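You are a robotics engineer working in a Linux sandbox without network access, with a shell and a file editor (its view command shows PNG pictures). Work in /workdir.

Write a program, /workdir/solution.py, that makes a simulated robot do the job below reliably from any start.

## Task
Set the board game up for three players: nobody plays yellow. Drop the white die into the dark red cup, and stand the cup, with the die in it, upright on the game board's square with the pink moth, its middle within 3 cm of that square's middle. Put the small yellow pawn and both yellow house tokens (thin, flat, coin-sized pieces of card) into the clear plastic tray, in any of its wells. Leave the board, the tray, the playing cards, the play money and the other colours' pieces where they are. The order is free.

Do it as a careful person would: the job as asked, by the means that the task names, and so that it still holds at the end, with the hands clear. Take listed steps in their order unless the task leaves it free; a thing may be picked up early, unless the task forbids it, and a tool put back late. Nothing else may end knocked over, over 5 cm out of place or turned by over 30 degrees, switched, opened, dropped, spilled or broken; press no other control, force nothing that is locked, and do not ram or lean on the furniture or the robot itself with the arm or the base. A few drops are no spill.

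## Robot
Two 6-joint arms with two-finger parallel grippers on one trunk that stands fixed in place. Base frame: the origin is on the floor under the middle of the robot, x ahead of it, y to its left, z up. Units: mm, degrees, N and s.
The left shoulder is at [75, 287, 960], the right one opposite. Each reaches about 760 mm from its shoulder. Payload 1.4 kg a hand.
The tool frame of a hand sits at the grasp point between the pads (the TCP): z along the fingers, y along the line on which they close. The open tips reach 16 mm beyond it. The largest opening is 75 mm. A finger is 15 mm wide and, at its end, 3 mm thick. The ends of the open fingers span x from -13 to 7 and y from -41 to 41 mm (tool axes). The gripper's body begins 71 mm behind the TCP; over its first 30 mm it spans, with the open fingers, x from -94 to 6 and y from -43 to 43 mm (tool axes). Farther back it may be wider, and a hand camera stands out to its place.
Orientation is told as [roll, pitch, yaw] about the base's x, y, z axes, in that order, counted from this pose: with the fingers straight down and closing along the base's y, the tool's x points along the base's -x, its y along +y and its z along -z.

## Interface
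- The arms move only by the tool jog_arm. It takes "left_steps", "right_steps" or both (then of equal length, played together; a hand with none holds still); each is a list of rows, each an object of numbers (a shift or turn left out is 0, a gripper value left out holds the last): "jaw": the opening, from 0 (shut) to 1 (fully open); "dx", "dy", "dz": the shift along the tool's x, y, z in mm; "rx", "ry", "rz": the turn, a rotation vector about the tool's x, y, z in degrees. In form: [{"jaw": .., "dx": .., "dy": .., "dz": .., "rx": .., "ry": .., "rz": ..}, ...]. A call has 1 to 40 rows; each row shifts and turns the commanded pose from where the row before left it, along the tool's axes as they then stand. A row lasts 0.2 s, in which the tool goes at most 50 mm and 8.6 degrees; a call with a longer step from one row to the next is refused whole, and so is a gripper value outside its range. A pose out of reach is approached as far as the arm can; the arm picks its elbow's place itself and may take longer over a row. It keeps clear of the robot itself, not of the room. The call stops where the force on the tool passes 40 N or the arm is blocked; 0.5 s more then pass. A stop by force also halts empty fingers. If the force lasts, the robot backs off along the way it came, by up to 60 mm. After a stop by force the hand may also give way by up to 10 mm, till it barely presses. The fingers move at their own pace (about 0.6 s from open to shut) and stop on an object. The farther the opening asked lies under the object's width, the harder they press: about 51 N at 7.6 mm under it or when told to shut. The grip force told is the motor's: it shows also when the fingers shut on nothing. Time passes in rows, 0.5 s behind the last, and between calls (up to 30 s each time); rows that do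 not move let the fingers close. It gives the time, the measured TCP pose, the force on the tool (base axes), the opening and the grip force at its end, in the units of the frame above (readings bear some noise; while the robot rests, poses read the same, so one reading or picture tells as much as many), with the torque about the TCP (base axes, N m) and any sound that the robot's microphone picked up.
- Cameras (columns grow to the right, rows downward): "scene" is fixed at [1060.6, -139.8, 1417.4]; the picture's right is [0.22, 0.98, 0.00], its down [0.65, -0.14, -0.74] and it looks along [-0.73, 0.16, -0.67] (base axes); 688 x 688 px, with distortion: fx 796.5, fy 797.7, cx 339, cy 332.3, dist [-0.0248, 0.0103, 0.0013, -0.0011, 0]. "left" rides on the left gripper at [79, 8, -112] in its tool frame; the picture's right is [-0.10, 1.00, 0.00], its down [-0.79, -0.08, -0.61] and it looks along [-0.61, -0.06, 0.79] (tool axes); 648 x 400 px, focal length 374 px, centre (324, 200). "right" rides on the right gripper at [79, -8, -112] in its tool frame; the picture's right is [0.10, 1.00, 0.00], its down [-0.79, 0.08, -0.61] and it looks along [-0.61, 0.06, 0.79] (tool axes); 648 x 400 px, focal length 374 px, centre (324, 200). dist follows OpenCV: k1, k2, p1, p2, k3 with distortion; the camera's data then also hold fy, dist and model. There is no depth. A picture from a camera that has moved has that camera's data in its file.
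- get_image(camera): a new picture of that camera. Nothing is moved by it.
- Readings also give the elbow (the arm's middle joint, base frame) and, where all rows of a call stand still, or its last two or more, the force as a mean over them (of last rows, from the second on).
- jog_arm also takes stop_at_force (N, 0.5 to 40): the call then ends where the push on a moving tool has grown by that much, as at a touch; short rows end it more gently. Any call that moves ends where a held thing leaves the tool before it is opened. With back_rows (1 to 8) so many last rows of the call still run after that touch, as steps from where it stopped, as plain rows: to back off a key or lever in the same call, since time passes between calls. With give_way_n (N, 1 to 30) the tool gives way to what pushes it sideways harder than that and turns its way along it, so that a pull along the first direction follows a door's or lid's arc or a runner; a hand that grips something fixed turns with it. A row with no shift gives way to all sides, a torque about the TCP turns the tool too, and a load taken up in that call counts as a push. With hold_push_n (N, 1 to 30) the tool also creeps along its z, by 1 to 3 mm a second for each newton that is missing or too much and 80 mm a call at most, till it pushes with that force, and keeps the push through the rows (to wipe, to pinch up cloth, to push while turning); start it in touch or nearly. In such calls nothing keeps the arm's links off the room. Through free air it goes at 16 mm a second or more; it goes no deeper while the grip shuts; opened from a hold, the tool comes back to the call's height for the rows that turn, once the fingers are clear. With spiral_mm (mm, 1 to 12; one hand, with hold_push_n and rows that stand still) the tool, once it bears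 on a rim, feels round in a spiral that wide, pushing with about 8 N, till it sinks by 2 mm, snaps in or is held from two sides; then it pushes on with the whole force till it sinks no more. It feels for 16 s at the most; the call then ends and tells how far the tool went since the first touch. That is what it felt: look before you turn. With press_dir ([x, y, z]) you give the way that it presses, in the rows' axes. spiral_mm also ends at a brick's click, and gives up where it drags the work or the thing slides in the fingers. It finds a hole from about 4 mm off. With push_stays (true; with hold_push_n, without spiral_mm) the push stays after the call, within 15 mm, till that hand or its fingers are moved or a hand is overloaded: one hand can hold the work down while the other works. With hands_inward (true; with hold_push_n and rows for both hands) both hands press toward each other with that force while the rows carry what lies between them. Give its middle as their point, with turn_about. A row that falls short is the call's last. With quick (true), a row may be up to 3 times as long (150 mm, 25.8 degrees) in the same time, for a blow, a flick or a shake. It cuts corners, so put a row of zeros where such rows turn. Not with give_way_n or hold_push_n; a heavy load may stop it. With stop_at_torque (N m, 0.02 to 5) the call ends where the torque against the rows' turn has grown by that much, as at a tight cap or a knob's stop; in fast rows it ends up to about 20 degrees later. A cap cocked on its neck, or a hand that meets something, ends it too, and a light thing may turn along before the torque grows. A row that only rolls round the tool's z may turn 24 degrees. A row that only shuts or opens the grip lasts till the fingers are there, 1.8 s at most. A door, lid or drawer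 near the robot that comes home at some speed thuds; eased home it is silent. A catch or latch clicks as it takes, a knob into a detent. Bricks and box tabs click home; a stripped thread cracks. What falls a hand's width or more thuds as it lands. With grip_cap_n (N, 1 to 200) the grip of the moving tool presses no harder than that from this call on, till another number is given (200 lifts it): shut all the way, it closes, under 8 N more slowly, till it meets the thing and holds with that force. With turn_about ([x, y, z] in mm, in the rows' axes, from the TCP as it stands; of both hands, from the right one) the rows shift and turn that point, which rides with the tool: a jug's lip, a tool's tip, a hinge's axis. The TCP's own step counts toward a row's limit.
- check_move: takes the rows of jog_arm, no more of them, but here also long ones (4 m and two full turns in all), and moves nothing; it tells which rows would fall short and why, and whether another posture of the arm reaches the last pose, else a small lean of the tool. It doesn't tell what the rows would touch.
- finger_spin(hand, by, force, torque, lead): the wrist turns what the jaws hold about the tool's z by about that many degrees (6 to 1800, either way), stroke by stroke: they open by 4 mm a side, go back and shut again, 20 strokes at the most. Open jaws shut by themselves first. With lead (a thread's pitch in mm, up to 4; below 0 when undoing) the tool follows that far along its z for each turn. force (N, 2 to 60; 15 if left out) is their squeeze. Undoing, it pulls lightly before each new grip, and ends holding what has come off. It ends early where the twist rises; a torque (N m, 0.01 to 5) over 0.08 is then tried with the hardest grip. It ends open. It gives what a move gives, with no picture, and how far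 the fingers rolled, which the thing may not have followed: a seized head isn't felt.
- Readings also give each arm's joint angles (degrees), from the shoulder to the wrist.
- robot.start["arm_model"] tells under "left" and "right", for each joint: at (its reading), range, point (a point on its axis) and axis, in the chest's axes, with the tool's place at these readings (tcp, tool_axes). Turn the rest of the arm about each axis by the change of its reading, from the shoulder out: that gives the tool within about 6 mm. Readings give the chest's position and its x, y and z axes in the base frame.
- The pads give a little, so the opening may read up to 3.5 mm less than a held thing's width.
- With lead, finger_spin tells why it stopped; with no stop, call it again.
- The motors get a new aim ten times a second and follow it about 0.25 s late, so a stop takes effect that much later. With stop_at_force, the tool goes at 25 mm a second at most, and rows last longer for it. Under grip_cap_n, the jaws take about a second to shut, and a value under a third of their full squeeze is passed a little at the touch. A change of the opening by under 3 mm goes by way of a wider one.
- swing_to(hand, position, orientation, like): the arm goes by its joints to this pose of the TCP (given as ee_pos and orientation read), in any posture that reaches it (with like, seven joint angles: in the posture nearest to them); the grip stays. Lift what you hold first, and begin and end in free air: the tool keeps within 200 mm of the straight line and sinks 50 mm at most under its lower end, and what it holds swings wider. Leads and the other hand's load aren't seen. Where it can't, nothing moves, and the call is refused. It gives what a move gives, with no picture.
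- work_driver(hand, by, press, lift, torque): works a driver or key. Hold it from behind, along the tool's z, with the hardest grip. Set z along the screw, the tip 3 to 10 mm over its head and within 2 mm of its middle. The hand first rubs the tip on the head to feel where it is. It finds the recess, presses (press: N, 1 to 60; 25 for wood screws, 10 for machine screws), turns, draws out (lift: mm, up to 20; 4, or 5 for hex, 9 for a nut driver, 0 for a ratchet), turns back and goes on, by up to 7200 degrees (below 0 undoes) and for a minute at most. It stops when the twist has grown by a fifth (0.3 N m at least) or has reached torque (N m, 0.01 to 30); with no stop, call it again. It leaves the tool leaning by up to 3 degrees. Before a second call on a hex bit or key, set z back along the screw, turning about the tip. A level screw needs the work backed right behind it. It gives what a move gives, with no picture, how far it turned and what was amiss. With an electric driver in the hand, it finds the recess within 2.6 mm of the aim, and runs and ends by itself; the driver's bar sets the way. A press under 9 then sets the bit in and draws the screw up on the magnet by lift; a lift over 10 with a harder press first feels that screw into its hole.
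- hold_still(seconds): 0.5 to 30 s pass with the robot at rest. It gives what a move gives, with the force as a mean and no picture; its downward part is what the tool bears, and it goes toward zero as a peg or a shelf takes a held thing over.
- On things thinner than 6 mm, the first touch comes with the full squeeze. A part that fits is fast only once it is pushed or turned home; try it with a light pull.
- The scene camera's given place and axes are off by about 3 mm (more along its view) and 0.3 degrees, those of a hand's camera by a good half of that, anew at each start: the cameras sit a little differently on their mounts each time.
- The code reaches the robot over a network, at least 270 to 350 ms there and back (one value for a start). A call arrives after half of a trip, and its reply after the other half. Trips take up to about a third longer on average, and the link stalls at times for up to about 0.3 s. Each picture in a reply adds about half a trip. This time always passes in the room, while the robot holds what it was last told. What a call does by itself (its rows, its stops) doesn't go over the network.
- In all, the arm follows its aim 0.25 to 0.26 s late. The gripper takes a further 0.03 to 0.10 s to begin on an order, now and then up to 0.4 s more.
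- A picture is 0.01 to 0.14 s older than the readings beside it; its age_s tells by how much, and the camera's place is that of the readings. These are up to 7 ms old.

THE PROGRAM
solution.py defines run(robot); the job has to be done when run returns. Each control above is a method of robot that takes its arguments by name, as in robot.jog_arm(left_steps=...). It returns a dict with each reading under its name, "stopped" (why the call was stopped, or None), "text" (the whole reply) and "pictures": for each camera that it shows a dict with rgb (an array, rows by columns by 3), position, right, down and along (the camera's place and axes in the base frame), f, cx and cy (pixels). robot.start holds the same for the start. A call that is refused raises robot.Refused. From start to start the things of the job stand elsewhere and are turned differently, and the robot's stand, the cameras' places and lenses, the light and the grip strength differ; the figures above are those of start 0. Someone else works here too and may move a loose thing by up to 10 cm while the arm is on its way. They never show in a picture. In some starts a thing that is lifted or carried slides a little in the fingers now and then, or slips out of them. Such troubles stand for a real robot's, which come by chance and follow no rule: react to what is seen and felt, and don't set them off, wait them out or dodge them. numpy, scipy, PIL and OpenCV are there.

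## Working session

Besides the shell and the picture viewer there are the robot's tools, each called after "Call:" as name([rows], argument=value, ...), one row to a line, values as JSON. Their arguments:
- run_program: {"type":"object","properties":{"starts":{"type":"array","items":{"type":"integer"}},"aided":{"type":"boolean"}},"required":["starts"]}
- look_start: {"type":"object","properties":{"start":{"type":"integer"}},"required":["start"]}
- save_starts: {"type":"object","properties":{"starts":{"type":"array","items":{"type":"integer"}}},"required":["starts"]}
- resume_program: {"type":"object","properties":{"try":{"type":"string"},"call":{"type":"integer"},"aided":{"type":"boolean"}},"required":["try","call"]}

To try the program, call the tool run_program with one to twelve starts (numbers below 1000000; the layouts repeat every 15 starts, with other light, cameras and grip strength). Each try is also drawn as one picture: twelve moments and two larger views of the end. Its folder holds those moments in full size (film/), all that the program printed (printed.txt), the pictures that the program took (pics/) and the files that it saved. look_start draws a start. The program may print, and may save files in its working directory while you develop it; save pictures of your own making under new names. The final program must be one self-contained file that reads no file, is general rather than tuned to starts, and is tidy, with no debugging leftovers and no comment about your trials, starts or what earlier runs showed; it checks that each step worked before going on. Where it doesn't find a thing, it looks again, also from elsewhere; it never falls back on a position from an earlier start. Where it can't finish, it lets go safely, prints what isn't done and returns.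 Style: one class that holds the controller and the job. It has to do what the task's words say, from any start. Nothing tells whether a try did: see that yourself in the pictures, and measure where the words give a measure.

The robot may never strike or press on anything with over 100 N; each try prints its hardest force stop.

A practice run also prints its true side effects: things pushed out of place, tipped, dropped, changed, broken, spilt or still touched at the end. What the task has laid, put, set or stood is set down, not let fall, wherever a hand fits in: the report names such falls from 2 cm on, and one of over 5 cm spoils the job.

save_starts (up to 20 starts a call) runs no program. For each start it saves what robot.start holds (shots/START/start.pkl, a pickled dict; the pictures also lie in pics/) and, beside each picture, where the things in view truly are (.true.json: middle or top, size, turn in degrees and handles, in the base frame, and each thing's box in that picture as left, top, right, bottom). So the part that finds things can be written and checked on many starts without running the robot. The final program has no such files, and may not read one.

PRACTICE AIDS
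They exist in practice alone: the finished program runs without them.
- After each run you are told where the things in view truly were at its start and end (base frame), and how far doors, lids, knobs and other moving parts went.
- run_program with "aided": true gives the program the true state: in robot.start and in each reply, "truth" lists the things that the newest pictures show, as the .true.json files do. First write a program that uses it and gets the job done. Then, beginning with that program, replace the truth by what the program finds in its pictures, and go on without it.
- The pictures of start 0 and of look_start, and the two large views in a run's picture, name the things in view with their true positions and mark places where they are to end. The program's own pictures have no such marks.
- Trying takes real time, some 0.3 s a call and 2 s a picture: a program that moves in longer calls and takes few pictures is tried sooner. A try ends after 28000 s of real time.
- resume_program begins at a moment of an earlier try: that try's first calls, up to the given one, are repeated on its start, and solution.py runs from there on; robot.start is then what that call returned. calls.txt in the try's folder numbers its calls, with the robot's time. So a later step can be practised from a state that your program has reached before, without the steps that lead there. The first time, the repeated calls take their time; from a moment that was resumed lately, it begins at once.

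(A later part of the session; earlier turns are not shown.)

```bash
cd /workdir && cat src/20_vision.py
```

```text
# ---------------------------------------------------------------- pictures

def make_view(picture):
    """A camera's place and its picture as lightness, yellowness and greenness.

    The three tones are logarithmic and counted from the table's grey, so that they
    depend little on the light and on the camera.
    """
    u, _, v = np.linalg.svd(np.array([picture[k] for k in ("right", "down", "along")]).T)
    red, green, blue = np.moveaxis(np.log(picture["rgb"].astype(np.float32) + 4), -1, 0)
    light = (red + green) / 2
    tone = np.dstack([light, light - blue, green - red])
    grey = tone[(np.abs(tone[..., 1]) < 0.35) & (np.abs(tone[..., 2]) < 0.2)]
    if len(grey):
        tone -= np.median(grey[grey[:, 0] >= np.percentile(grey[:, 0], 88) - 0.4], 0)
    lens = np.array([[picture["f"], 0, picture["cx"]],
                     [0, picture.get("fy", picture["f"]), picture["cy"]], [0, 0, 1]])
    return SimpleNamespace(place=np.array(picture["position"], float), axes=u @ v, lens=lens,
                           dist=np.array(picture.get("dist", np.zeros(5)), float),
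                           tone=tone, clear=np.ones(light.shape, np.uint8), stripe_x=-np.inf)


def moved(view, pivot, error):
    """The view after a turn (error[:3]) about a pivot and a shift (error[3:])."""
    rotation = turn(error[:3])
    place = pivot + rotation @ (view.place - pivot) + error[3:]
    return SimpleNamespace(**{**vars(view), "axes": rotation @ view.axes, "place": place})


def project(view, points):
    """Pixels of points; those far outside the field of view land outside the picture."""
    q = (np.asarray(points, float) - view.place) @ view.axes
    x, y = np.moveaxis(np.clip(q[..., :2] / np.maximum(q[..., 2:], 1), -2, 2), -1, 0)
    k1, k2, p1, p2, k3 = view.dist
    r2 = np.minimum(x * x + y * y, 1.5)
    gain = 1 + r2 * (k1 + r2 * (k2 + r2 * k3))
    bent = np.stack([x * gain + 2 * p1 * x * y + p2 * (r2 + 2 * x * x),
                     y * gain + p1 * (r2 + 2 * y * y) + 2 * p2 * x * y], -1)
    return bent * np.diag(view.lens)[:2] + view.lens[:2, 2]


def hide(view, solid, margin=3):
    """Marks the part of the picture that a convex solid covers."""
    hull = cv2.convexHull(np.round(project(view, solid)).astype(np.int32))
    cv2.fillConvexPoly(view.clear, hull, 0)
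    cv2.polylines(view.clear, [hull], True, 0, 2 * margin + 1)


def sample(view, points):
    """The tones at a grid of points, and which of the points are in clear sight."""
    pixels = project(view, points).astype(np.float32)
    steep = distance(points, view.place) < 1.7 * (view.place[2] - points[..., 2])
    seen = steep & (cv2.remap(view.clear, pixels, None, cv2.INTER_NEAREST) > 0)
    tone = cv2.remap(view.tone, pixels, None, cv2.INTER_LINEAR, borderMode=cv2.BORDER_REPLICATE)
    return tone, seen


def top_view(view, area, z, step, angle=0.0):
    """The picture laid onto the level plane z, over an area (middle, half sizes)."""
    middle, half = area
    spans = [np.arange(-round(h / step), round(h / step) + 1) * step for h in half]
    local = np.stack(np.meshgrid(*spans, indexing="ij"), -1)
    xy = np.asarray(middle)[:2] + local @ plane_turn(angle).T
    tone, seen = sample(view, at_height(xy, z))
    return SimpleNamespace(xy=xy, local=local, seen=seen, step=step, light=tone[..., 0], yellow=tone[..., 1],
                           green=tone[..., 2], on_stripe=xy[..., 0] > view.stripe_x - 5)


def around(xy, half):
    return np.asarray(xy)[:2], (half, half)


def ring_mean(top, values, inner, outer):
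    """For every point of a top view, the mean of what is seen in a ring around it."""
    n = int(np.ceil(outer / top.step))
    radius = np.hypot(*np.mgrid[-n:n + 1, -n:n + 1]) * top.step
    ring = np.clip((outer - radius) / top.step + 0.5, 0, 1)
    if inner:
        ring *= np.clip((radius - inner) / top.step + 0.5, 0, 1)
    ring = (ring / ring.sum()).astype(np.float32)
    seen = top.seen.astype(np.float32)
    share = cv2.filter2D(seen, -1, ring, borderType=cv2.BORDER_CONSTANT)
    total = cv2.filter2D(seen * values.astype(np.float32), -1, ring, borderType=cv2.BORDER_CONSTANT)
    return total / np.maximum(share, 0.05)


def peaks(score, least, spacing):
    """Indices of the local maxima above a least score, the best first."""
    size = 2 * int(spacing) + 1
    found = np.argwhere((score > least) & (score >= ndimage.maximum_filter(score, size)))
    return sorted(map(tuple, found), key=lambda index: -score[index])


def printed(top):
    """Where the colour is neither the table's grey nor that of its yellow stripe."""
    off_colour = np.abs(top.green + 0.125 * np.maximum(top.yellow, 0)) > 0.11
    return off_colour | (top.yellow > 1.25) | (top.yellow < -0.45)


def clutter(top, inner, outer):
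    """For every point of a top view, how much of a ring around it is not bare table."""
    return ring_mean(top, printed(top) | (top.yellow > 0.4) & ~top.on_stripe, inner, outer)


def blobs(top, mask):
    """Yields the connected parts of a mask that are wholly in sight: pixels and middle index."""
    count, labels, stats, middles = cv2.connectedComponentsWithStats(mask.astype(np.uint8))
    cut = set(labels[~ndimage.minimum_filter(top.seen, 5, mode="constant")])
    for label in set(range(1, count)) - cut:
        if 15 < stats[label, cv2.CC_STAT_AREA] * top.step ** 2 < 600:
            yield labels == label, tuple(np.round(middles[label][::-1]).astype(int))


def find_tokens(view, area):
    """Middles of the yellow house tokens: a green roof in a yellow disc with an orange ring."""
    top = top_view(view, area, TABLE_Z + 1, 1.0)
    roof = ring_mean(top, top.green, 0, 4.5) - ring_mean(top, top.green, 7, 9.5)
    yellow = ring_mean(top, (top.yellow > 0.15) & (np.abs(top.green) < 0.27), 6, 9.5)
    plain = clutter(top, 14, 22) < 0.3
    whole = ndimage.minimum_filter(top.seen, 15)
    found = []
    for index in peaks(roof * (yellow > 0.8) * plain * whole, 0.09, 12)[:8]:
        near = top_view(view, around(top.xy[index], 22), TABLE_Z + 1, 0.4)
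        rim = ring_mean(near, near.yellow, 5.5, 10.5) - ring_mean(near, near.yellow, 10.5, 13)
        ring = (ring_mean(near, near.green, 6, 7.5) + ring_mean(near, near.green, 9.5, 11)) / 2 \
            - ring_mean(near, near.green, 7.8, 9.2)
        score = np.where(np.hypot(*near.local.T).T < 5, np.maximum(rim, 0) + 3 * ring, -1)
        best = np.unravel_index(score.argmax(), score.shape)
        radius = distance(near.xy, near.xy[best])
        house_is_pale = np.median(near.yellow[radius < 4]) < np.median(near.yellow[np.abs(radius - 6.5) < 1])
        if score[best] + roof[index] > 0.35 and house_is_pale:
            found.append(SimpleNamespace(xy=near.xy[best], yaw=0.0, score=score[best] + roof[index]))
    return sorted(found, key=lambda token: -token.score)


def find_upended_tokens(view, area):
    """Yellowish slivers on the bare grey table, as a token shows that stands on its edge."""
    top = top_view(view, area, TABLE_Z + TOKEN_RADIUS, 0.7)
    plain = (clutter(top, 22, 30) < 0.15) & (ring_mean(top, top.on_stripe, 0, 20) < 0.01)
    return [SimpleNamespace(xy=top.xy[blob].mean(0), yaw=0.0, score=1.0)
            for blob, index in blobs(top, ndimage.binary_closing(top.yellow > 0.22, np.ones((3, 3))))
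            if plain[index] and 14 < np.hypot(*np.ptp(top.xy[blob], axis=0)) < 50]


def find_pawns(view, area):
    """The yellow pawn: a small, deep lemon blob of the pawn's outline."""
    top = top_view(view, area, TABLE_Z + PAWN_AXIS_HEIGHT, 0.7)
    ground = np.where(top.on_stripe, 1.1, 0.5)
    mask = ndimage.binary_closing((top.yellow > ground) & (top.green < 0.25), np.ones((4, 4)))
    lemon = top.yellow + 4 * top.green > 0.9
    plain = clutter(top, 19, 27) < 0.3
    found = []
    for blob, index in blobs(top, mask):
        if plain[index] and lemon[blob].sum() * top.step ** 2 > 50 and lemon[blob].mean() > 0.4:
            found.append(fit_pawn(view, top.xy[index], ground[index]))
    return sorted((pawn for pawn in found if pawn.score > 0.6), key=lambda pawn: -pawn.score)


def pawn_solids(xy, yaw):
    """The lying pawn's cone and head; the yaw points from its foot to its head."""
    ring = heading(np.arange(0, 360, 30)).T
    cone = [(along, *(radius * point)) for along, radius in ((-13, 6.2), (5, 2)) for point in ring]
    head = [(9.3 + 3.7 * np.sin(arc), *(3.7 * np.cos(arc) * point))
            for arc in np.linspace(-1.4, 1.4, 5) for point in ring]
    lying = turn([0, 0, yaw]) @ turn([0, 6, 0])
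    return [np.array(part) @ lying.T + at_height(xy, TABLE_Z + 4.8) for part in (cone, head)]


def fit_pawn(view, xy, ground):
    """Fits the pawn's outline to the yellow around a point; the score is their overlap."""
    step, z = 0.4, TABLE_Z + PAWN_AXIS_HEIGHT
    top = top_view(view, around(xy, 22), z, step)
    yellow = ndimage.grey_closing(np.clip((top.yellow - ground) / 0.6 + 0.5, 0, 1), 7)

    def overlap(guess):
        drawn = np.zeros(yellow.shape, np.uint8)
        for solid in pawn_solids(guess[:2], guess[2]):
            rays = solid - view.place
            shadow = view.place[:2] + rays[:, :2] * (z - view.place[2]) / rays[:, 2:]
            corners = np.round((shadow - top.xy[0, 0])[:, ::-1] / step * 16).astype(np.int32)
            cv2.fillConvexPoly(drawn, cv2.convexHull(corners), 1, shift=4)
        shared = yellow[drawn > 0].sum()
        return shared / (drawn.sum() + yellow[radius < 17].sum() - shared)

    radius = distance(top.xy, xy)
    start = max((np.r_[xy + 2.5 * heading(yaw), yaw] for yaw in range(0, 360, 15)), key=overlap)
    best = minimize(lambda guess: -overlap(guess), start, method="Nelder-Mead", options={
        "initial_simplex": start + np.vstack([np.zeros(3), np.diag([1.5, 1.5, 8])]), "xatol": 0.2, "fatol": 0.002})
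    return SimpleNamespace(xy=best.x[:2], yaw=best.x[2], score=-best.fun)


def find_dice(view, area):
    """Middle and turn of the die: a small cluster of dark pips on white, on plain ground."""
    top = top_view(view, area, TABLE_Z + DIE_SIDE / 2, 0.7)
    lightness = np.minimum(top.light, cv2.medianBlur(top.light, 5) + 0.2)
    disc = cv2.getStructuringElement(cv2.MORPH_ELLIPSE, (9, 9))
    closed = cv2.morphologyEx(lightness, cv2.MORPH_CLOSE, disc)
    pips = np.clip(closed - lightness - 0.05, 0, 0.5) * (closed > -1.6)
    cluster = ring_mean(top, pips, 0, 8) - 3 * ring_mean(top, pips, 14, 28)
    white = ring_mean(top, (top.yellow > 0.35) | (np.abs(top.green) > 0.15), 0, 7) < 0.35
    plain = clutter(top, 14, 28) < 0.4
    whole = ndimage.minimum_filter(top.seen, 19)
    likely = peaks(cluster * white * plain * whole, 0.012, 14)[:8]
    found = [fit_die(view, top.xy[index], 6, TABLE_Z + DIE_SIDE) for index in likely]
    return sorted((die for die in found if die.score > 0.62 and die.depth > 0.3), key=lambda die: -die.score)


def fit_die(view, xy, reach, z):
    """Matches each face of a die, at each turn, around a point; depth is how dark the pips are."""
    step = 0.4
    local = np.moveaxis(np.mgrid[-15:16, -15:16], 0, -1) * step
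    inside = np.hypot(*local.T) < 6.0
    slopes = np.linalg.qr(np.column_stack([np.ones(inside.sum()), local[inside]]))[0]
    blur = 0.6 * np.linalg.norm(at_height(xy, z) - view.place) / view.lens[0, 0] / step
    faces = [(face, yaw) for face in DIE_FACES for yaw in range(0, 180 if len(face) in (2, 3, 6) else 90, 5)]
    patterns = []
    for face, yaw in faces:
        spots = 3.1 * np.array(face) @ plane_turn(yaw).T
        white = distance(local[:, :, None], spots).min(-1) > (2.2 if len(face) == 1 else 1.25)
        patterns.append(cv2.GaussianBlur(white.astype(np.float32), (0, 0), blur)[inside])
    top = top_view(view, around(xy, reach + 6), z, step)
    windows = np.lib.stride_tricks.sliding_window_view(np.exp(top.light), inside.shape)[..., inside]
    windows = windows / windows.mean(-1, keepdims=True)
    windows, patterns = (rows - rows @ slopes @ slopes.T for rows in (windows, np.array(patterns)))
    sizes = np.linalg.norm(patterns, axis=1)
    along = windows @ patterns.T / sizes
    handicap = [0.25 if len(face) == 1 else 0.1 if len(face) < 4 else 0 for face, _ in faces]
    scores = along / (np.linalg.norm(windows, axis=-1, keepdims=True) + 1e-3) - handicap
    row, column, which = np.unravel_index(scores.argmax(), scores.shape)
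    return SimpleNamespace(xy=top.xy[row + 15, column + 15], yaw=float(faces[which][1]),
                           score=scores.max(), depth=along[row, column, which] / sizes[which])


def cup_outline(xy, foot_z=TABLE_Z):
    circle = heading(np.arange(0, 360, 10)).T
    return np.vstack([at_height(xy + CUP_RIM_RADIUS * circle, foot_z + CUP_HEIGHT),
                      at_height(xy + CUP_FOOT_RADIUS * circle, foot_z)])


def dark_red(light, yellow, green):
    return (light - green / 2 < -0.6) & (green < -0.2) & (yellow > -0.1)


def find_cups(view, area):
    """Middle of the upright dark red cup, from a fit of its outline."""
    top = top_view(view, area, TABLE_Z + CUP_HEIGHT / 2, 2.0)
    filled = ring_mean(top, dark_red(top.light, top.yellow, top.green), 0, 34) * top.seen
    index = np.unravel_index(filled.argmax(), filled.shape)
    if filled[index] < 0.4:
        return []
    light, yellow, green = np.moveaxis(cv2.GaussianBlur(view.tone, (0, 0), 0.7), -1, 0)
    red = dark_red(light, yellow, green) | (light < -0.8) & (green < -0.1) & (yellow > -0.15)
    votes = (ndimage.binary_closing(red, np.ones((5, 5))) - 0.5) * view.clear

    def covered(xy):
        drawn = np.zeros(votes.shape, np.uint8)
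        corners = np.round(project(view, cup_outline(xy)) * 16).astype(np.int32)
        return cv2.fillConvexPoly(drawn, cv2.convexHull(corners), 1, shift=4) > 0

    start = top.xy[index]
    xy = minimize(lambda xy: -votes[covered(xy)].sum(), start, method="Nelder-Mead",
                  options={"initial_simplex": start + [[0, 0], [6, 0], [0, 6]], "xatol": 0.1, "fatol": 5}).x
    inside = covered(xy) & (view.clear > 0)
    rim_seen = sample(view, cup_outline(xy)[None, :36])[1].mean()
    score = 2 * votes[inside].mean() if inside.any() else 0
    return [SimpleNamespace(xy=xy, yaw=0.0, score=score)] if score > 0.45 and rim_seen > 0.6 else []


def shows_die_in_cup(view, xy):
    """Whether the cup's red walls enclose a small patch that is paler than the cup's floor."""
    top = top_view(view, around(xy, 75), TABLE_Z + CUP_FLOOR + DIE_SIDE, 0.7)
    red = ndimage.binary_closing(dark_red(top.light, top.yellow, top.green) & top.seen, np.ones((3, 3)))
    enclosed = ndimage.binary_fill_holes(red | ~top.seen & ndimage.maximum_filter(red, 31)) & top.seen & ~red
    disc = cv2.getStructuringElement(cv2.MORPH_ELLIPSE, (29, 29))
    pale = ndimage.binary_closing(cv2.morphologyEx(top.light, cv2.MORPH_TOPHAT, disc) > 0.3, np.ones((5, 5)))
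    return ndimage.binary_erosion(enclosed & pale, np.ones((9, 9))).any()


def find_moths(view, area):
    """Middle of the pink moth's square: a large pink figure with an orange label, beside a red square."""
    top = top_view(view, area, TABLE_Z + 1, 1.0)
    pink = (top.green < -0.11) & (top.yellow < 0) & (top.light > -1.7) & top.seen
    red = (top.green < -0.42) & (top.yellow > 0.1) & (top.yellow < -0.8 * top.green) \
        & (top.light - top.green / 2 > -0.6)
    orange = (top.green < -0.25) & (top.yellow > -1.1 * top.green)
    neighbours = (np.abs(ring_mean(top, red, 26, 48) - 0.15) < 0.1) & (ring_mean(top, orange, 20, 38) > 0.07)
    score = ring_mean(top, pink, 0, 20) * neighbours * top.seen
    index = np.unravel_index(score.argmax(), score.shape)
    if score[index] < 0.33 or not top.seen[distance(top.xy, top.xy[index]) < 26].all():
        return []
    xy = top.xy[pink & (distance(top.xy, top.xy[index]) < 24)].mean(0)
    return [SimpleNamespace(xy=xy, yaw=0.0, score=score[index])]


def board_marks(view, moth):
    """Places and descriptions of the distinct spots on and around the board."""
    top = top_view(view, around(moth + np.mean(BOARD_CORNERS, 0), 300), TABLE_Z + 1, 1.0)
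    grey = np.clip(200 + 80 * top.light, 0, 255).astype(np.uint8)
    points, looks = cv2.SIFT_create().detectAndCompute(grey, ndimage.minimum_filter(top.seen, 9).astype(np.uint8))
    places = np.array([top.xy[0, 0] + point.pt[::-1] for point in points]).reshape(-1, 2)
    return SimpleNamespace(moth=moth, places=places, looks=looks)


def follow_moth(view, before):
    """Where the moth's square is while it is covered, from how the board's print has moved."""
    now = board_marks(view, before.moth)
    if min(len(now.places), len(before.places)) < 15:
        return []
    offsets = before.places - before.moth
    on_board = ((offsets > np.min(BOARD_CORNERS, 0)) & (offsets < np.max(BOARD_CORNERS, 0))).all(1)
    pairs = [first for first, second in cv2.BFMatcher().knnMatch(before.looks, now.looks, k=2)
             if first.distance < 0.75 * second.distance and on_board[first.queryIdx]]
    if len(pairs) < 15:
        return []
    motion, agree = cv2.estimateAffinePartial2D(offsets[[pair.queryIdx for pair in pairs]],
                                                now.places[[pair.trainIdx for pair in pairs]])
    return [SimpleNamespace(xy=motion[:, 2], yaw=0.0, score=1.0)] if agree.sum() >= 15 else []


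def find_trays(view, area):
    """Middle and turn of the clear tray, from the faint lines of its rim and dividers."""
    rough = fit_tray(view, area, 3.0, np.arange(0, 180, 3.0))
    tray = fit_tray(view, around(rough.xy, 170), 1.5, rough.yaw + np.arange(-3, 3.5, 1.0))
    return [tray] if tray.score > 0.5 else []


def fit_tray(view, area, step, yaws):
    fine = 0.75
    top = top_view(view, area, TABLE_Z + TRAY_HEIGHT, fine)
    usable = ndimage.minimum_filter(top.seen & ~printed(top) & (top.light > -0.8), 3)
    smooth = cv2.GaussianBlur(top.light, (0, 0), 0.8)
    along_x, along_y = cv2.Sobel(smooth, -1, 0, 1) / 8, cv2.Sobel(smooth, -1, 1, 0) / 8
    weight = usable / (along_x ** 2 + along_y ** 2 + 0.006 ** 2)
    grain = np.dstack([(along_x ** 2 - along_y ** 2) * weight, 2 * along_x * along_y * weight])
    skip = round(step / fine)
    grain = cv2.GaussianBlur(grain, (0, 0), 0.75 * skip)[::skip, ::skip]
    pivot = (np.array(grain.shape[1::-1]) - 1) / 2
    size = int(np.hypot(*grain.shape[:2]))
    wide, long, divider, corners, thick = (round(length / step) for length in (*TRAY_HALF, TRAY_DIVIDER, 14, 4))

    def line(values, box, rows, columns):
        mean = np.clip(cv2.blur(values, box[::-1], borderType=cv2.BORDER_CONSTANT), 0.02, None)
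        return np.roll(np.sqrt(mean), (-rows, -columns), (0, 1))

    best = SimpleNamespace(score=0.0)
    for yaw in yaws:
        warp = cv2.getRotationMatrix2D(tuple(pivot), -yaw, 1)
        warp[:, 2] += size / 2 - pivot
        across = cv2.warpAffine(grain @ heading(2 * yaw).astype(np.float32), warp, (size, size))
        rim = sum(line(across, (1, 2 * long - corners), side * wide, 0)
                  + line(-across, (2 * wide - corners, 1), 0, side * long) for side in (-1, 1))
        for side, flip in ((1, 0), (-1, 180)):
            score = (rim + line(-across, (2 * wide - corners, thick), 0, side * divider)
                     + line(across, (thick, long + divider - corners), 0, side * (divider - long) // 2)) / 6
            row, column = np.unravel_index(score.argmax(), score.shape)
            if score[row, column] > best.score:
                offset = cv2.invertAffineTransform(warp) @ [column, row, 1]
                best = SimpleNamespace(xy=top.xy[0, 0] + offset[::-1] * step, yaw=yaw + flip,
                                       score=score[row, column])
    return best


def find_border(view, kind):
    """Two points on the table's near edge or on that of its yellow stripe, or None."""
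    (x, y), (depth, width) = WORK_AREA
    grid = np.stack(np.meshgrid(np.arange(x - depth, x + depth, 0.5),
                                np.arange(y - width, y + width, 2.0), indexing="ij"), -1)
    tone, seen = sample(view, at_height(grid, TABLE_Z))
    top = SimpleNamespace(light=tone[..., 0], yellow=tone[..., 1], green=tone[..., 2])
    values = top.yellow if kind == "stripe" else np.minimum(top.light, 0)
    values, plain, seen = (cv2.blur(image.astype(np.float32), (4, 1))[:, ::4]
                           for image in (values, ~printed(top), seen))
    rise = ndimage.gaussian_filter1d(values, 2.5, axis=0, order=1)
    mean = ndimage.uniform_filter1d(values, 20, axis=0)
    before, after = np.roll(mean, 18, 0), np.roll(mean, -18, 0)
    if kind == "stripe":
        likely = (np.abs(before) < 0.3) & (np.abs(after - 0.8) < 0.35)
    else:
        likely = (after > -0.55) & (after - before > 0.35)
    likely &= (ndimage.minimum_filter1d(seen, 25, axis=0) > 0.99) & (np.roll(plain, -12, 0) > 0.5)
    rise = np.where(likely, rise, 0)
    rows = rise.argmax(0)
    points = grid[:, ::4][rows, np.arange(len(rows))][rise.max(0) > 0.015]
    if len(points) < 8:
        return None
    pairs = [(a, b) for a in points[::2] for b in points[1::3] if b[1] - a[1] > 40]
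    fits = [np.abs(points[:, 0] - a[0] - (points[:, 1] - a[1]) * (b[0] - a[0]) / (b[1] - a[1])) < 1.2
            for a, b in pairs if abs(b[0] - a[0]) < 0.4 * (b[1] - a[1])]
    points = points[max(fits, key=np.sum)] if fits else points[:0]
    if len(points) < 8:
        return None
    ends = points[:, 1].mean() + points[:, 1].std() * np.array([-1, 1])
    return np.column_stack([np.polyval(np.polyfit(points[:, 1], points[:, 0], 1), ends), ends])
```

```bash
cd /workdir && cat src/30_kinds.py
```

```text
# ---------------------------------------------------------------- the kinds of things

def kind_of_thing(find, sure, seen_at, noise, half, radius, top):
    """A kind's finder, the score that an unexpected find needs, the height at which it is seen,
    how well it is located from half a metre away, and its room: a rounded box up to its top."""
    return SimpleNamespace(find=find, sure=sure, seen_at=seen_at, noise=noise, half=half, radius=radius, top=top)


def grip_of_thing(opening, force, widths, over, holds, pitch=0, pitch_cost=0.6, shut=0):
    """The opening to come down with, the squeeze, the openings that mean that it is held, the
    height at which the tips clear it, the ways to hold it (the hand's turn against the thing,
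    the point along the thing's x, a cost), the best pitch, the cost of each degree off it, and
    the opening to shut to."""
    return SimpleNamespace(opening=opening, force=force, widths=widths, over=over, holds=holds,
                           pitch=pitch, pitch_cost=pitch_cost, shut=shut)


UPENDED = "upended token"
KINDS = {
    "cup": kind_of_thing(find_cups, 0.6, CUP_HEIGHT / 2, 3.5, (0, 0), CUP_RIM_RADIUS, CUP_HEIGHT),
    "moth": kind_of_thing(find_moths, 0.35, 1.0, 3.0, (0, 0), 20.0, -np.inf),
    "tray": kind_of_thing(find_trays, 0.55, TRAY_HEIGHT, 3.0, TRAY_HALF, 0.0, TRAY_HEIGHT),
    "token": kind_of_thing(find_tokens, 0.42, 1.0, 0.8, (0, 0), TOKEN_RADIUS, 1.0),
    "pawn": kind_of_thing(find_pawns, 0.7, PAWN_AXIS_HEIGHT, 1.5, (8, 0), 6.5, 13.0),
    "die": kind_of_thing(find_dice, 0.78, DIE_SIDE, 1.2, (5, 5), 2.0, DIE_SIDE),
    UPENDED: kind_of_thing(find_upended_tokens, 0.0, TOKEN_RADIUS, 4.0, (0, 0), TOKEN_RADIUS, 2 * TOKEN_RADIUS),
}
LARGE_KINDS = ("cup", "moth", "tray")
FOR_THE_TRAY = {"token": 2, "pawn": 1}
BORDER_NOISE = {"stripe": 0.7, "edge": 1.2}

ALL_ROUND = [(angle, 0, 0) for angle in range(0, 360, 15)]
ALONG_THE_EDGE = [(angle, 0, 8 * heading(angle)[1] ** 2) for angle, _, _ in ALL_ROUND]
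GRIPS = {
    # By its rim. The fingers stop just under its width, so that a miss does not squeeze it upright.
    "token": grip_of_thing(38, 18, (17.8, 23), 13, ALONG_THE_EDGE, pitch_cost=2, shut=15),
    # By its faces it is too thin to show in the opening; a look into the tray tells whether it came along.
    UPENDED: grip_of_thing(46, 12, (-5, 23), 26, ALONG_THE_EDGE),
    # End to end, or across the rim of its foot: squeezed on its cone, the pawn shoots out.
    "pawn": grip_of_thing(42, 10, (8, 29), 17, [(90, 0, 0), (270, 0, 0), (0, -11, 6), (180, -11, 6)]),
    "die": grip_of_thing(34, 15, (8, 20), 17, ALL_ROUND[::6], pitch=-8),
    "cup": grip_of_thing(FULL_OPENING, 20, (50, 67), 36, ALL_ROUND, pitch=-18),
}
SEATING_DEPTH = 20.0                    # commanded under the table to press with about 12 N
SEATING_TORQUE = 0.13                   # N m; more than this, and only one fingertip bears
HELD_RIM = (-9.0, 0.0, -14.0)           # the middle of the held cup's rim in tool axes
```

```bash
cd /workdir && head -c 29000 src/40_ctrl.py
```

```text
class BoardGameSetter:
    """The controller and the job.

    The hands and the scene camera truly lie somewhat off their readings.  One Kalman
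    filter holds these errors together with the places of the things and of the table's
    borders; every picture updates it, and all poses are planned as true poses.
    """

    def __init__(self, robot):
        self.robot = robot
        self.reading = robot.start
        self.command = {hand: self.read_pose(hand) for hand in HANDS}
        self.state, self.covariance = np.zeros(0), np.zeros((0, 0))
        self.error_slots = {"scene": self.add_unknowns([0.3] * 3 + [3.5] * 3)}
        for hand in HANDS:
            self.error_slots[hand] = self.add_unknowns(
                [1.4] * 6 + [0.6] * 3 + [3, 3, 2] + [1.5] * 6 + HAND_PLAY)
        self.borders = {kind: self.add_unknowns([500, 0.2]) for kind in BORDER_NOISE}
        self.things = []
        self.mirages = []           # what only the scene camera saw and a close look did not
        self.board = None           # the board's print as the scene camera saw it when the moth was found
        self.looks = 0
        self.busy = None            # the hand that is out of its parking place
        self.load = None
        self.die_in_cup = False

    # ------------------------------------------------------------ estimation

    def add_unknowns(self, spreads, values=0.0):
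        slots = np.arange(len(spreads)) + len(self.state)
        self.state = np.pad(self.state, (0, len(spreads)))
        self.covariance = np.pad(self.covariance, (0, len(spreads)))
        self.state[slots] = values
        self.covariance[slots, slots] = np.square(spreads)
        return slots

    def surprise(self, rows, miss, noise):
        """How many standard deviations a measurement lies off its prediction."""
        spread = rows @ self.covariance @ rows.T + noise ** 2 * np.eye(len(miss))
        return np.sqrt(miss @ np.linalg.solve(spread, miss))

    def absorb(self, rows, miss, noise):
        spread = rows @ self.covariance @ rows.T + noise ** 2 * np.eye(len(miss))
        gain = self.covariance @ rows.T @ np.linalg.inv(spread)
        self.state = self.state + gain @ miss
        self.covariance = self.covariance - gain @ spread @ gain.T

    def read_pose(self, hand):
        return np.r_[self.reading[hand + "_ee_pos"], self.reading[hand + "_orientation"]].astype(float)

    def error_basis(self, camera):
        """Maps the filter's state to the present turn and shift error of a camera or hand."""
        basis = np.zeros((6, len(self.state)))
        if camera == "scene":
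            basis[:, self.error_slots[camera]] = np.eye(6)
        else:
            x, y = (self.read_pose(camera)[:2] - [430, 0]) / 200
            axes = joint_axes(self.robot.start["arm_model"][camera], self.reading[camera + "_joint angles"])
            joints, shift = np.vstack([axes.T, np.zeros((3, 6))]), np.eye(6)[:, 3:]
            basis[:, self.error_slots[camera]] = np.hstack([joints, np.eye(6), x * shift, y * shift, np.eye(6)])
        return basis

    def error(self, camera):
        return self.error_basis(camera) @ self.state

    def true_pose(self, hand):
        return disturbed(self.read_pose(hand), self.error(hand))

    def corrected(self, shot):
        return moved(shot.view, shot.pivot, self.error(shot.camera))

    def sighting(self, shot, ray, z):
        """Where a ray (camera axes) meets the plane z, and how that depends on the state."""
        view = self.corrected(shot)
        ray = view.axes @ ray
        point = view.place + ray * (z - view.place[2]) / ray[2]
        motion = np.hstack([np.radians(np.cross(np.eye(3), point - shot.pivot).T), np.eye(3)])
        onto_plane = np.column_stack([np.eye(2), -ray[:2] / ray[2]])
        return point[:2], onto_plane @ motion @ self.error_basis(shot.camera)

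    # ------------------------------------------------------------ what lies where

    def add_thing(self, kind, xy):
        thing = SimpleNamespace(kind=kind, slots=self.add_unknowns([200, 200], xy), yaw=0.0,
                                score=0.0, seen_by=set(), last_look=0)
        self.things.append(thing)
        return thing

    def forget(self, thing):
        """Forgets a thing; a tray that has moved has taken its contents along."""
        self.things = [other for other in self.things if other is not thing and not (
            other.kind in FOR_THE_TRAY and thing.kind == "tray" and self.inside(thing, self.place_of(other)))]

    def dismiss(self, thing):
        """Forgets a thing; if it is small and no hand has seen it, the scene camera is not believed again."""
        self.forget(thing)
        if thing.seen_by == {"scene"} and thing.kind not in LARGE_KINDS:
            self.mirages.append(thing)

    def unsettle(self, thing, spread):
        self.covariance[thing.slots, thing.slots] += spread ** 2

    def place_of(self, thing):
        return self.state[thing.slots]

    def border_x(self, kind, y):
        offset, slope = self.state[self.borders[kind]]
        return offset + slope * y

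    def every(self, *kinds):
        return [thing for thing in self.things if thing.kind in kinds]

    def inside(self, tray, xy, margin=0):
        return (np.abs((xy - self.place_of(tray)) @ plane_turn(tray.yaw)) - margin < TRAY_HALF).all()

    def in_tray(self, xy, margin=0):
        return any(self.inside(tray, xy, margin) for tray in self.every("tray"))

    def is_stowed(self, thing):
        return thing.kind in FOR_THE_TRAY and self.in_tray(self.place_of(thing))

    def all_stowed(self, kind):
        return sum(map(self.is_stowed, self.every(kind))) >= FOR_THE_TRAY.get(kind, np.inf)

    def loose(self, kind):
        """The known things of a kind, but for those that are already in the tray."""
        things = [thing for thing in self.every(kind) if not self.is_stowed(thing)]
        return things or (self.every(UPENDED) if kind == "token" else [])

    def known(self, kind, near=None):
        """The likeliest loose thing of a kind, or the one nearest to a place."""
        if not self.loose(kind):
            raise Setback(f"no {kind} is in sight")
        if near is None:
            return max(self.loose(kind), key=lambda thing: (len(thing.seen_by), thing.score))
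        return min(self.loose(kind), key=lambda thing: distance(self.place_of(thing), near))

    def clearance(self, points, ignore=None):
        """The least gap between a set of points (or each of many sets) and the known things."""
        least = np.full(points.shape[:-2], np.inf)
        for thing in self.things:
            if thing is ignore:
                continue
            kind = KINDS[thing.kind]
            local = (points[..., :2] - self.place_of(thing)) @ plane_turn(thing.yaw)
            gap = np.linalg.norm(np.maximum(np.abs(local) - kind.half, 0), axis=-1) - kind.radius
            for middle, half in WELLS if thing.kind == "tray" else []:
                gap = np.maximum(gap, (half - np.abs(local - middle)).min(-1))
            least = np.minimum(least, np.maximum(gap, points[..., 2] - TABLE_Z - kind.top).min(-1))
        return least

    # ------------------------------------------------------------ looking

    def shoot(self, camera):
        view = make_view(self.robot.get_image(camera=camera)["pictures"][camera])
        self.looks += 1
        if camera == "scene":
            return SimpleNamespace(camera=camera, view=view, pivot=view.place)
        pose = self.read_pose(camera)
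        for solid in hand_solids(self.opening(camera)):
            hide(view, in_base(pose, solid))
        play = self.error_slots[camera][-6:]
        self.state[play] = 0
        self.covariance[play] = self.covariance[:, play] = 0
        self.covariance[play, play] = np.square(HAND_PLAY)
        return SimpleNamespace(camera=camera, view=view, pivot=pose[:3])

    def note_borders(self, shot):
        for kind, slots in self.borders.items():
            view = self.corrected(shot)
            points = find_border(view, kind)
            for ray in [] if points is None else (at_height(points, TABLE_Z) - view.place) @ view.axes:
                (x, y), rows = self.sighting(shot, ray, TABLE_Z)
                rows = -rows[:1]
                rows[0, slots] = 1, y
                miss = np.array([x - self.border_x(kind, y)])
                if self.surprise(rows, miss, BORDER_NOISE[kind]) < 4:
                    self.absorb(rows, miss, BORDER_NOISE[kind])

    def plausible(self, camera, kind, xy):
        """Whether a find lies on the table and is neither a known mirage nor something else."""
        others = [mirage for mirage in self.mirages if camera == "scene" and mirage.kind == kind]
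        if (kind == UPENDED or (kind, camera) == ("die", "scene")) and self.in_tray(xy, 10):
            return False
        if kind == UPENDED:
            others += self.every(*FOR_THE_TRAY)
        return xy[0] > self.border_x("edge", xy[1]) - 10 and all(
            distance(self.place_of(other), xy) > (25 if kind == UPENDED else 12) for other in others)

    def finds(self, shot, kind, area):
        view = self.corrected(shot)
        followed = (kind, shot.camera) == ("moth", "scene") and self.board and follow_moth(view, self.board)
        found = followed or KINDS[kind].find(view, area)
        return view, [find for find in found if self.plausible(shot.camera, kind, find.xy)]

    def note_things(self, shot, kind, area):
        """Enters what a picture shows of one kind of thing, and forgets what is gone."""
        view, finds = self.finds(shot, kind, area)
        seen, unseen = [], self.every(kind)
        for thing in unseen:
            self.unsettle(thing, 0.3)
        for found in finds:
            z = TABLE_Z + KINDS[kind].seen_at
            ray = (at_height(found.xy, z) - view.place) @ view.axes
            z += TRAY_FLOOR * (kind in FOR_THE_TRAY and self.in_tray(found.xy))
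            noise = KINDS[kind].noise * np.clip(np.linalg.norm(ray) / 500, 0.5, 1.2)

            def compare(known):
                xy, rows = self.sighting(shot, ray, z)
                rows = -rows
                rows[[0, 1], known.slots] = 1
                return rows, xy - self.place_of(known), noise

            thing = min(unseen, key=lambda known: self.surprise(*compare(known)), default=None)
            if thing is None or self.surprise(*compare(thing)) > 3.5:
                if found.score < KINDS[kind].sure:
                    continue
                thing = self.add_thing(kind, found.xy)
            seen.append(thing)
            unseen = [other for other in unseen if other is not thing]
            self.absorb(*compare(thing))
            if shot.camera != "scene" or thing.seen_by <= {"scene"} or kind == "tray":
                thing.yaw, thing.score = found.yaw, found.score
            thing.seen_by.add(shot.camera)
            thing.last_look = self.looks
        for thing in unseen:
            if any(kind in LARGE_KINDS or distance(self.place_of(other), self.place_of(thing)) < 14 for other in seen):
                self.forget(thing)
            elif self.should_show(shot, thing):
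                (self.forget if shot.camera == "scene" else self.dismiss)(thing)

    def should_show(self, shot, thing):
        """Whether a picture would show a thing to be picked if that were still in its place."""
        if thing.kind not in GRIPS or self.is_stowed(thing):
            return False
        xy, kind = self.place_of(thing), KINDS[thing.kind]
        if shot.camera == "scene":
            fair = not self.busy and "scene" in thing.seen_by
        else:
            fair = not self.load and distance(xy, shot.pivot) < (50 if thing.kind == "cup" else 90)
        patch = top_view(self.corrected(shot), around(xy, max(kind.radius, 16)), TABLE_Z + kind.top, 2.0)
        return fair and patch.seen.all()

    def look(self, camera, kinds=None):
        """Takes a picture and enters what it shows; the hands leave the tray to the scene camera."""
        shot = self.shoot(camera)
        self.note_borders(shot)
        shot.view.stripe_x = self.border_x("stripe", 0)
        area = WORK_AREA if camera == "scene" else around(shot.pivot, 220)
        for kind in kinds or [kind for kind in KINDS if camera == "scene" or kind != "tray"]:
            self.note_things(shot, kind, area)
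            for thing in self.every(kind):
                if kind == "cup":
                    hide(self.corrected(shot), cup_outline(self.place_of(thing)))
                elif kind == "moth" and camera == "scene":
                    self.board = self.board or board_marks(self.corrected(shot), self.place_of(thing))
                    hide(self.corrected(shot), at_height(self.place_of(thing) + BOARD_CORNERS, TABLE_Z))

    def search(self, kind):
        """Unless a thing of a kind is known, the hands look for it along the table."""
        for x, pitch in ((0, 0), (70, -18)):
            for y in (10, 190, -170, 370, -330, 500):
                if self.loose(kind) or self.all_stowed(kind):
                    return
                hand = "left" if y > 0 else "right"
                self.travel(hand, np.array([self.border_x("edge", y) + x, y, SEARCH_Z, 0, pitch, 0]), FULL_OPENING)
                self.look(hand, ["tray"] if kind == "tray" else None)

    # ------------------------------------------------------------ moving

    def opening(self, hand):
        return self.reading[hand + "_width"]

    def jog(self, hand, commands, opening=None, stride=30.0, rest=1, **options):
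        """Takes the commanded pose through some poses, in straight lines."""
        path = [self.command[hand]]
        for pose in commands:
            change = pose - path[-1]
            count = max(np.linalg.norm(change[:3]) / stride, np.abs(change[3:]).sum() / 7, 1)
            path += list(np.linspace(path[-1], pose, int(np.ceil(count)) + 1)[1:])
        path += [path[-1]] * rest
        rows = []
        for start, end in zip(path, path[1:]):
            back = tool_axes(start).T
            twist = Rotation.from_matrix(back @ tool_axes(end)).as_rotvec(degrees=True)
            step = np.r_[back @ (end - start)[:3], twist]
            rows.append(dict(zip(("dx", "dy", "dz", "rx", "ry", "rz"), step.tolist())))
        if opening is not None:
            rows[0]["jaw"] = float(np.clip(opening / FULL_OPENING, 0, 1))
        for first in range(0, len(rows), 40):
            self.reading = self.robot.jog_arm(**{hand + "_steps": rows[first:first + 40]}, **options)
            trouble = self.reading["stopped"] or next((key for key in self.reading if "out of reach" in key), None)
            if trouble:
                self.command[hand] = self.read_pose(hand)
                raise Setback(f"a move ended early: {trouble}")
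        self.command[hand] = path[-1]

    def go(self, hand, *poses, **options):
        """A free move through true poses; it ends some millimetres off."""
        self.jog(hand, [disturbed(pose, -self.error(hand)) for pose in poses], **options)

    def steer(self, hand, pose, stride):
        """A short move to a true pose that also makes up for the arm's present lag."""
        self.jog(hand, [self.command[hand] + pose - self.true_pose(hand)], stride=stride)

    def grip(self, hand, opening, **options):
        self.jog(hand, [self.command[hand]], opening, rest=5, **options)

    def rise(self, hand, z):
        pose = self.true_pose(hand)
        if pose[2] < z - SAG:
            self.go(hand, at_least(pose, z + SAG), stride=15, rest=0)

    def travel(self, hand, pose, opening=None):
        """Takes a hand to a pose by a way above all things, the other hand being parked."""
        if self.busy != hand:
            self.withdraw()
        self.busy = hand
        self.rise(hand, TRAVEL_Z)
        self.go(hand, at_least(pose, TRAVEL_Z), opening=opening, rest=int(pose[2] >= TRAVEL_Z))
        if pose[2] < TRAVEL_Z:
            self.go(hand, pose, stride=15)

    def lag(self, hand):
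        """How far a hand stands above its command; the soft arm presses with a third of a N per mm."""
        return self.read_pose(hand)[2] - self.command[hand][2]

    def lower(self, hand, pose, over):
        """The last stretch down, slowly; tells whether the hand got there."""
        self.steer(hand, raised(pose, over), stride=6)
        for _ in range(4):
            self.steer(hand, pose, stride=5)
            if self.true_pose(hand)[2] < pose[2] + 3 or self.lag(hand) > 14:
                break
        return self.true_pose(hand)[2] < pose[2] + 7

    def touch_down(self, hand):
        """Sinks in small steps until the hand no longer follows."""
        for _ in range(5):
            height = self.read_pose(hand)[2]
            self.jog(hand, [raised(self.command[hand], -5)], stride=5)
            if height - self.read_pose(hand)[2] < 2.2 and self.lag(hand) > 10:
                return

    def seat_tips(self, hand):
        """Presses a hand on the table, rolls it until both fingertips bear, and eases off so that they can slide."""
        lag = self.lag(hand)
        self.jog(hand, [pressing(hand, raised(self.command[hand], lag), lag + SEATING_DEPTH)], stride=8)
        sides = set()
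        for _ in range(4):
            torque = tool_axes(self.read_pose(hand))[:, 0] @ self.reading[hand + "_wrist_torque"]
            if abs(torque) < SEATING_TORQUE or len(sides) > 1:
                break
            sides.add(np.sign(torque))
            self.jog(hand, [self.command[hand] - [0, 0, 0, np.sign(torque) / len(sides), 0, 0]], rest=2)
        self.jog(hand, [pressing(hand, self.command[hand], -SEATING_DEPTH - 2)], stride=8)

    def park(self, hand):
        pose = PARK[hand]
        self.reading = self.robot.swing_to(hand=hand, position=pose[:3].tolist(), orientation=pose[3:].tolist())
        self.command[hand] = pose

    def withdraw(self):
        """Takes the busy hand up and back to its parking place."""
        if self.busy:
            with suppress(Setback):
                self.rise(self.busy, TRAVEL_Z)
                self.jog(self.busy, [PARK[self.busy]], stride=45, rest=0)
            self.park(self.busy)
            self.busy = None

    # ------------------------------------------------------------ planning

    def ranked(self, hands, poses, costs, opening, ignore=None):
        """Yields hand and pose for the poses that are in reach and clear of things, the best first."""
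        poses, costs = np.array(poses), np.array(costs, float)
        options = []
        for hand in hands:
            effort = strain(hand, poses)
            reached = np.flatnonzero(effort < 1)
            if not len(reached):
                continue
            gap = self.clearance(in_base(poses[reached], hand_points(opening)), ignore)
            cost = costs[reached] + 2 * np.maximum(12 - gap, 0) + 80 * np.maximum(effort[reached] - 0.88, 0) \
                + 0.04 * np.abs(poses[reached, 5] - self.command[hand][5]) + 4 * (hand != self.busy)
            options += [(cost[i], hand, poses[reached[i]]) for i in np.flatnonzero(gap > 1)]
        for _, hand, pose in sorted(options, key=lambda option: option[0]):
            yield hand, pose

    def best(self, *choices):
        for option in self.ranked(*choices):
            return option
        raise Setback("no clear pose is in reach")

    def plan_grasp(self, thing, plan_release):
        """The best grasp from which the same hand can go on to let the thing go."""
        grip = GRIPS[thing.kind]
        poses, costs = [], []
        for angle, along, cost in grip.holds:
            xy, yaw = self.place_of(thing) + along * heading(thing.yaw), wrapped(thing.yaw + angle)
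            for pitch in (0, -6, -12, -18, -24, -32):
                if thing.kind == "cup":
                    pose = pose_with(HELD_RIM, at_height(xy, TABLE_Z + CUP_HEIGHT), (0, pitch, yaw))
                elif thing.kind == "token":
                    # The middle of the pads' ends; of leaning pads only the low corner reaches a token.
                    pose = touching_pose((min(-4 - pitch / 2, 2.5), 0, TIP), xy, (0, pitch, yaw))
                else:
                    pose = touching_pose((-2, 0, TIP - 5), xy, (0, pitch, yaw))
                tips = in_base(pose, [(0, side * grip.opening / 2, TIP) for side in (-1, 1)])
                overhang = max(self.border_x("edge", xy[1]) + 8 - tips[:, 0].min(), 0)
                poses.append(pose)
                costs.append(cost + grip.pitch_cost * abs(pitch - grip.pitch)
                             + overhang * (3 if thing.kind == "token" else 0.3))
        dead_ends = set()
        for hand, pose in self.ranked(HANDS, poses, costs, grip.opening, thing):
            if (hand, pose[4]) not in dead_ends:
                with suppress(Setback):
                    plan_release(hand, pose)
                    return hand, pose
                dead_ends.add((hand, pose[4]))
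        self.dismiss(thing)
        raise Setback(f"no hand can take the {thing.kind} to its place")

    def plan_in_cup(self, hand, _grasp):
        """The fingers' wedge stands upright in the cup's mouth."""
        mouth = at_height(self.place_of(self.known("cup")), TABLE_Z + CUP_HEIGHT)
        leans = [(0, pitch, yaw) for pitch in (-18, -24, -30) for yaw in range(-120, 121, 15)]
        poses = [pose_with((-8, 0, -6), mouth, lean) for lean in leans]
        return self.best([hand], poses, [-lean[1] for lean in leans], DIE_SIDE, self.known("cup"))[1]

    def plan_on_moth(self, hand, grasp):
        """The cup keeps the pitch that it was taken with, and so stays upright."""
        foot = at_height(self.place_of(self.known("moth")), TABLE_Z + 1)
        cup_foot = HELD_RIM + tool_axes(grasp).T @ (0, 0, -CUP_HEIGHT)
        poses = [pose_with(cup_foot, foot, (0, grasp[4], yaw)) for yaw in range(-120, 121, 15)]
        cup = next(iter(self.every("cup")), None)
        return self.best([hand], poses, np.zeros(len(poses)), FULL_OPENING, cup)[1]

    def plan_in_tray(self, hand, _grasp):
        """A free spot on a well's floor, rather over the grey table, where yellow things show."""
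        tray = self.known("tray")
        spots = np.array([np.add(middle, (x, y)) for middle, half in WELLS
                          for x in np.arange(20 - half[0], half[0] - 19, 10.5)
                          for y in np.arange(20 - half[1], half[1] - 19, 12.5)])
        spots = self.place_of(tray) + spots @ plane_turn(tray.yaw).T
        room = self.clearance(at_height(spots, TABLE_Z)[:, None])
        on_stripe = spots[:, 0] > self.border_x("stripe", spots[:, 1]) - 20
        spot_costs = 1.5 * np.maximum(30 - room, 0) + 15 * on_stripe
        poses, costs = [], []
        for pitch in (0, -10, -20, -30):
            for yaw in range(-90, 91, 30):
                # Just clear of the floor, since the light tray slides at a touch.
                low = raised(touching_pose((0, 0, TIP), (0, 0), (0, pitch, yaw)), TRAY_FLOOR + 4 - pitch / 8)
                poses += list(low + np.pad(spots, ((0, 0), (0, 4))))
                costs += list(spot_costs - 0.3 * pitch)
        return self.best([hand], poses, costs, 30)[1]

    # ------------------------------------------------------------ picking and placing

    def close_in(self, thing, plan_release):
        """Brings a hand to just above a thing, looking again at each stage of the way."""
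        for _ in range(4):
            hand, pose = self.plan_grasp(thing, plan_release)
            for close in (False, True):
                grip = GRIPS[thing.kind]
                self.travel(hand, raised(pose, grip.over + 16) if close else lookout(pose), grip.opening)
                self.look(hand)
                thing, aimed = self.known(thing.kind, self.place_of(thing)), pose
                new_hand, pose = self.plan_grasp(thing, plan_release)
                if new_hand != hand or thing.last_look != self.looks or distance(pose, aimed) > 40:
                    break
            else:
                if distance(pose, aimed) < 12 and np.abs(pose - aimed)[3:].max() < 16:
                    return hand, pose, thing
        raise Setback(f"the {thing.kind} does not show from close by")

    def holding(self):
        least, most = GRIPS[self.load.kind].widths
        return least < self.opening(self.load.hand) < most

    def pick(self, kind, plan_release):
        hand, pose, thing = self.close_in(self.known(kind), plan_release)
        grip = GRIPS[thing.kind]
        self.unsettle(thing, 10)
        if not self.lower(hand, pose, grip.over):
            raise Setback(f"the fingers did not get down beside the {kind}")
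        if kind != "cup":
            self.touch_down(hand)
        self.load = SimpleNamespace(kind=thing.kind, hand=hand, grasp=pose, taken_at=self.true_pose(hand))
        self.forget(thing)
        if thing.kind == "token":
            self.seat_tips(hand)
        self.grip(hand, grip.shut, grip_cap_n=grip.force)
        self.check_load()
        self.go(hand, self.load.taken_at, raised(self.load.taken_at, 15 + SAG), stride=8)
        self.check_load()

    def carry(self, pose, least_lift):
        """Takes the load to above a pose, as low as the things on the way allow."""
        hand, start = self.load.hand, self.true_pose(self.load.hand)
        points = hand_points(self.opening(hand) + 10)
        if self.load.kind == "cup":
            grasp = self.load.grasp
            outline = cup_outline(in_base(grasp, HELD_RIM)[0, :2])
            points = np.vstack([points, (outline - grasp[:3]) @ tool_axes(grasp)])
        for z in np.arange(pose[2] + least_lift, TRAVEL_Z + 40, 3):
            way = at_least(np.linspace(start, pose, 20), z)
            if self.clearance(in_base(way, points)).min() > 12:
                break
        self.rise(hand, z)
        self.go(hand, way[-1], stride=20)

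    def check_load(self):
        if not self.holding():
            raise Setback(f"the {self.load.kind} is not in the fingers")

    def release(self):
        """Opens just enough to let go, and draws the fingers straight up."""
        load, self.load = self.load, None
        self.grip(load.hand, FULL_OPENING if load.kind == "cup" else self.opening(load.hand) + 10)
        self.go(load.hand, raised(self.true_pose(load.hand), GRIPS[load.kind].over + 30), stride=8)

    def let_go_safely(self):
        """Puts what a hand may still hold back where it was taken."""
        if not self.load:
            return
        self.die_in_cup = self.die_in_cup and self.load.kind != "cup"
        with suppress(Setback, self.robot.Refused):
            if self.holding():
                pose = raised(self.load.taken_at, 2)
                self.carry(pose, 15)
                self.lower(self.load.hand, pose, 10)
        with suppress(Setback, self.robot.Refused):
            self.release()

    def bring(self, plan_release, kind, least_lift, cameras):
        """Carries the load over its target, and on if that turns out to have moved."""
        for _ in range(4):
            aimed = plan_release(self.load.hand, self.load.grasp)
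            place = self.place_of(self.known(kind))
            self.carry(aimed, least_lift)
            self.check_load()
            for camera in cameras:
                self.look(camera, [kind])
                if self.known(kind).last_look == self.looks:
                    break
            shift = self.place_of(self.known(kind)) - place
            if np.linalg.norm(shift) < 8:
                return aimed + np.r_[shift, 0, 0, 0, 0]
        raise Setback(f"the {kind} does not stay in one place")

    # ------------------------------------------------------------ the job

    def drop_die(self):
        self.search("cup")
        self.search("die")
        if self.loose("die"):
            self.pick("die", self.plan_in_cup)
            hand = self.load.hand
            pose = self.bring(self.plan_in_cup, "cup", 42, [hand, "scene"])
            if self.known("cup").last_look != self.looks or not self.lower(hand, pose, 30):
                raise Setback("the fingers did not find the cup's mouth")
            self.check_load()
            self.release()
            self.unsettle(self.known("cup"), 5)
        self.die_in_cup = self.peek_into_cup()
        if not self.die_in_cup:
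            raise Setback("the die does not show in the cup")

    def peek_into_cup(self):
        """Looks down into the cup, from a second side too if the die does not show."""
        xy = self.place_of(self.known("cup"))
        sight = np.add(CAMERA, 250 * turn([0, -18, 0])[:, 2])
        leans = [(0, pitch, yaw) for pitch in (8, 4, 0) for yaw in range(-120, 121, 15)]
        poses = [pose_with(sight, at_height(xy, TABLE_Z), lean) for lean in leans]
        yaws = []
        for hand, pose in self.ranked(HANDS, poses, [-lean[1] for lean in leans], FULL_OPENING):
            if len(yaws) < 2 and all(abs(pose[5] - yaw) >= 60 for yaw in yaws):
          
```

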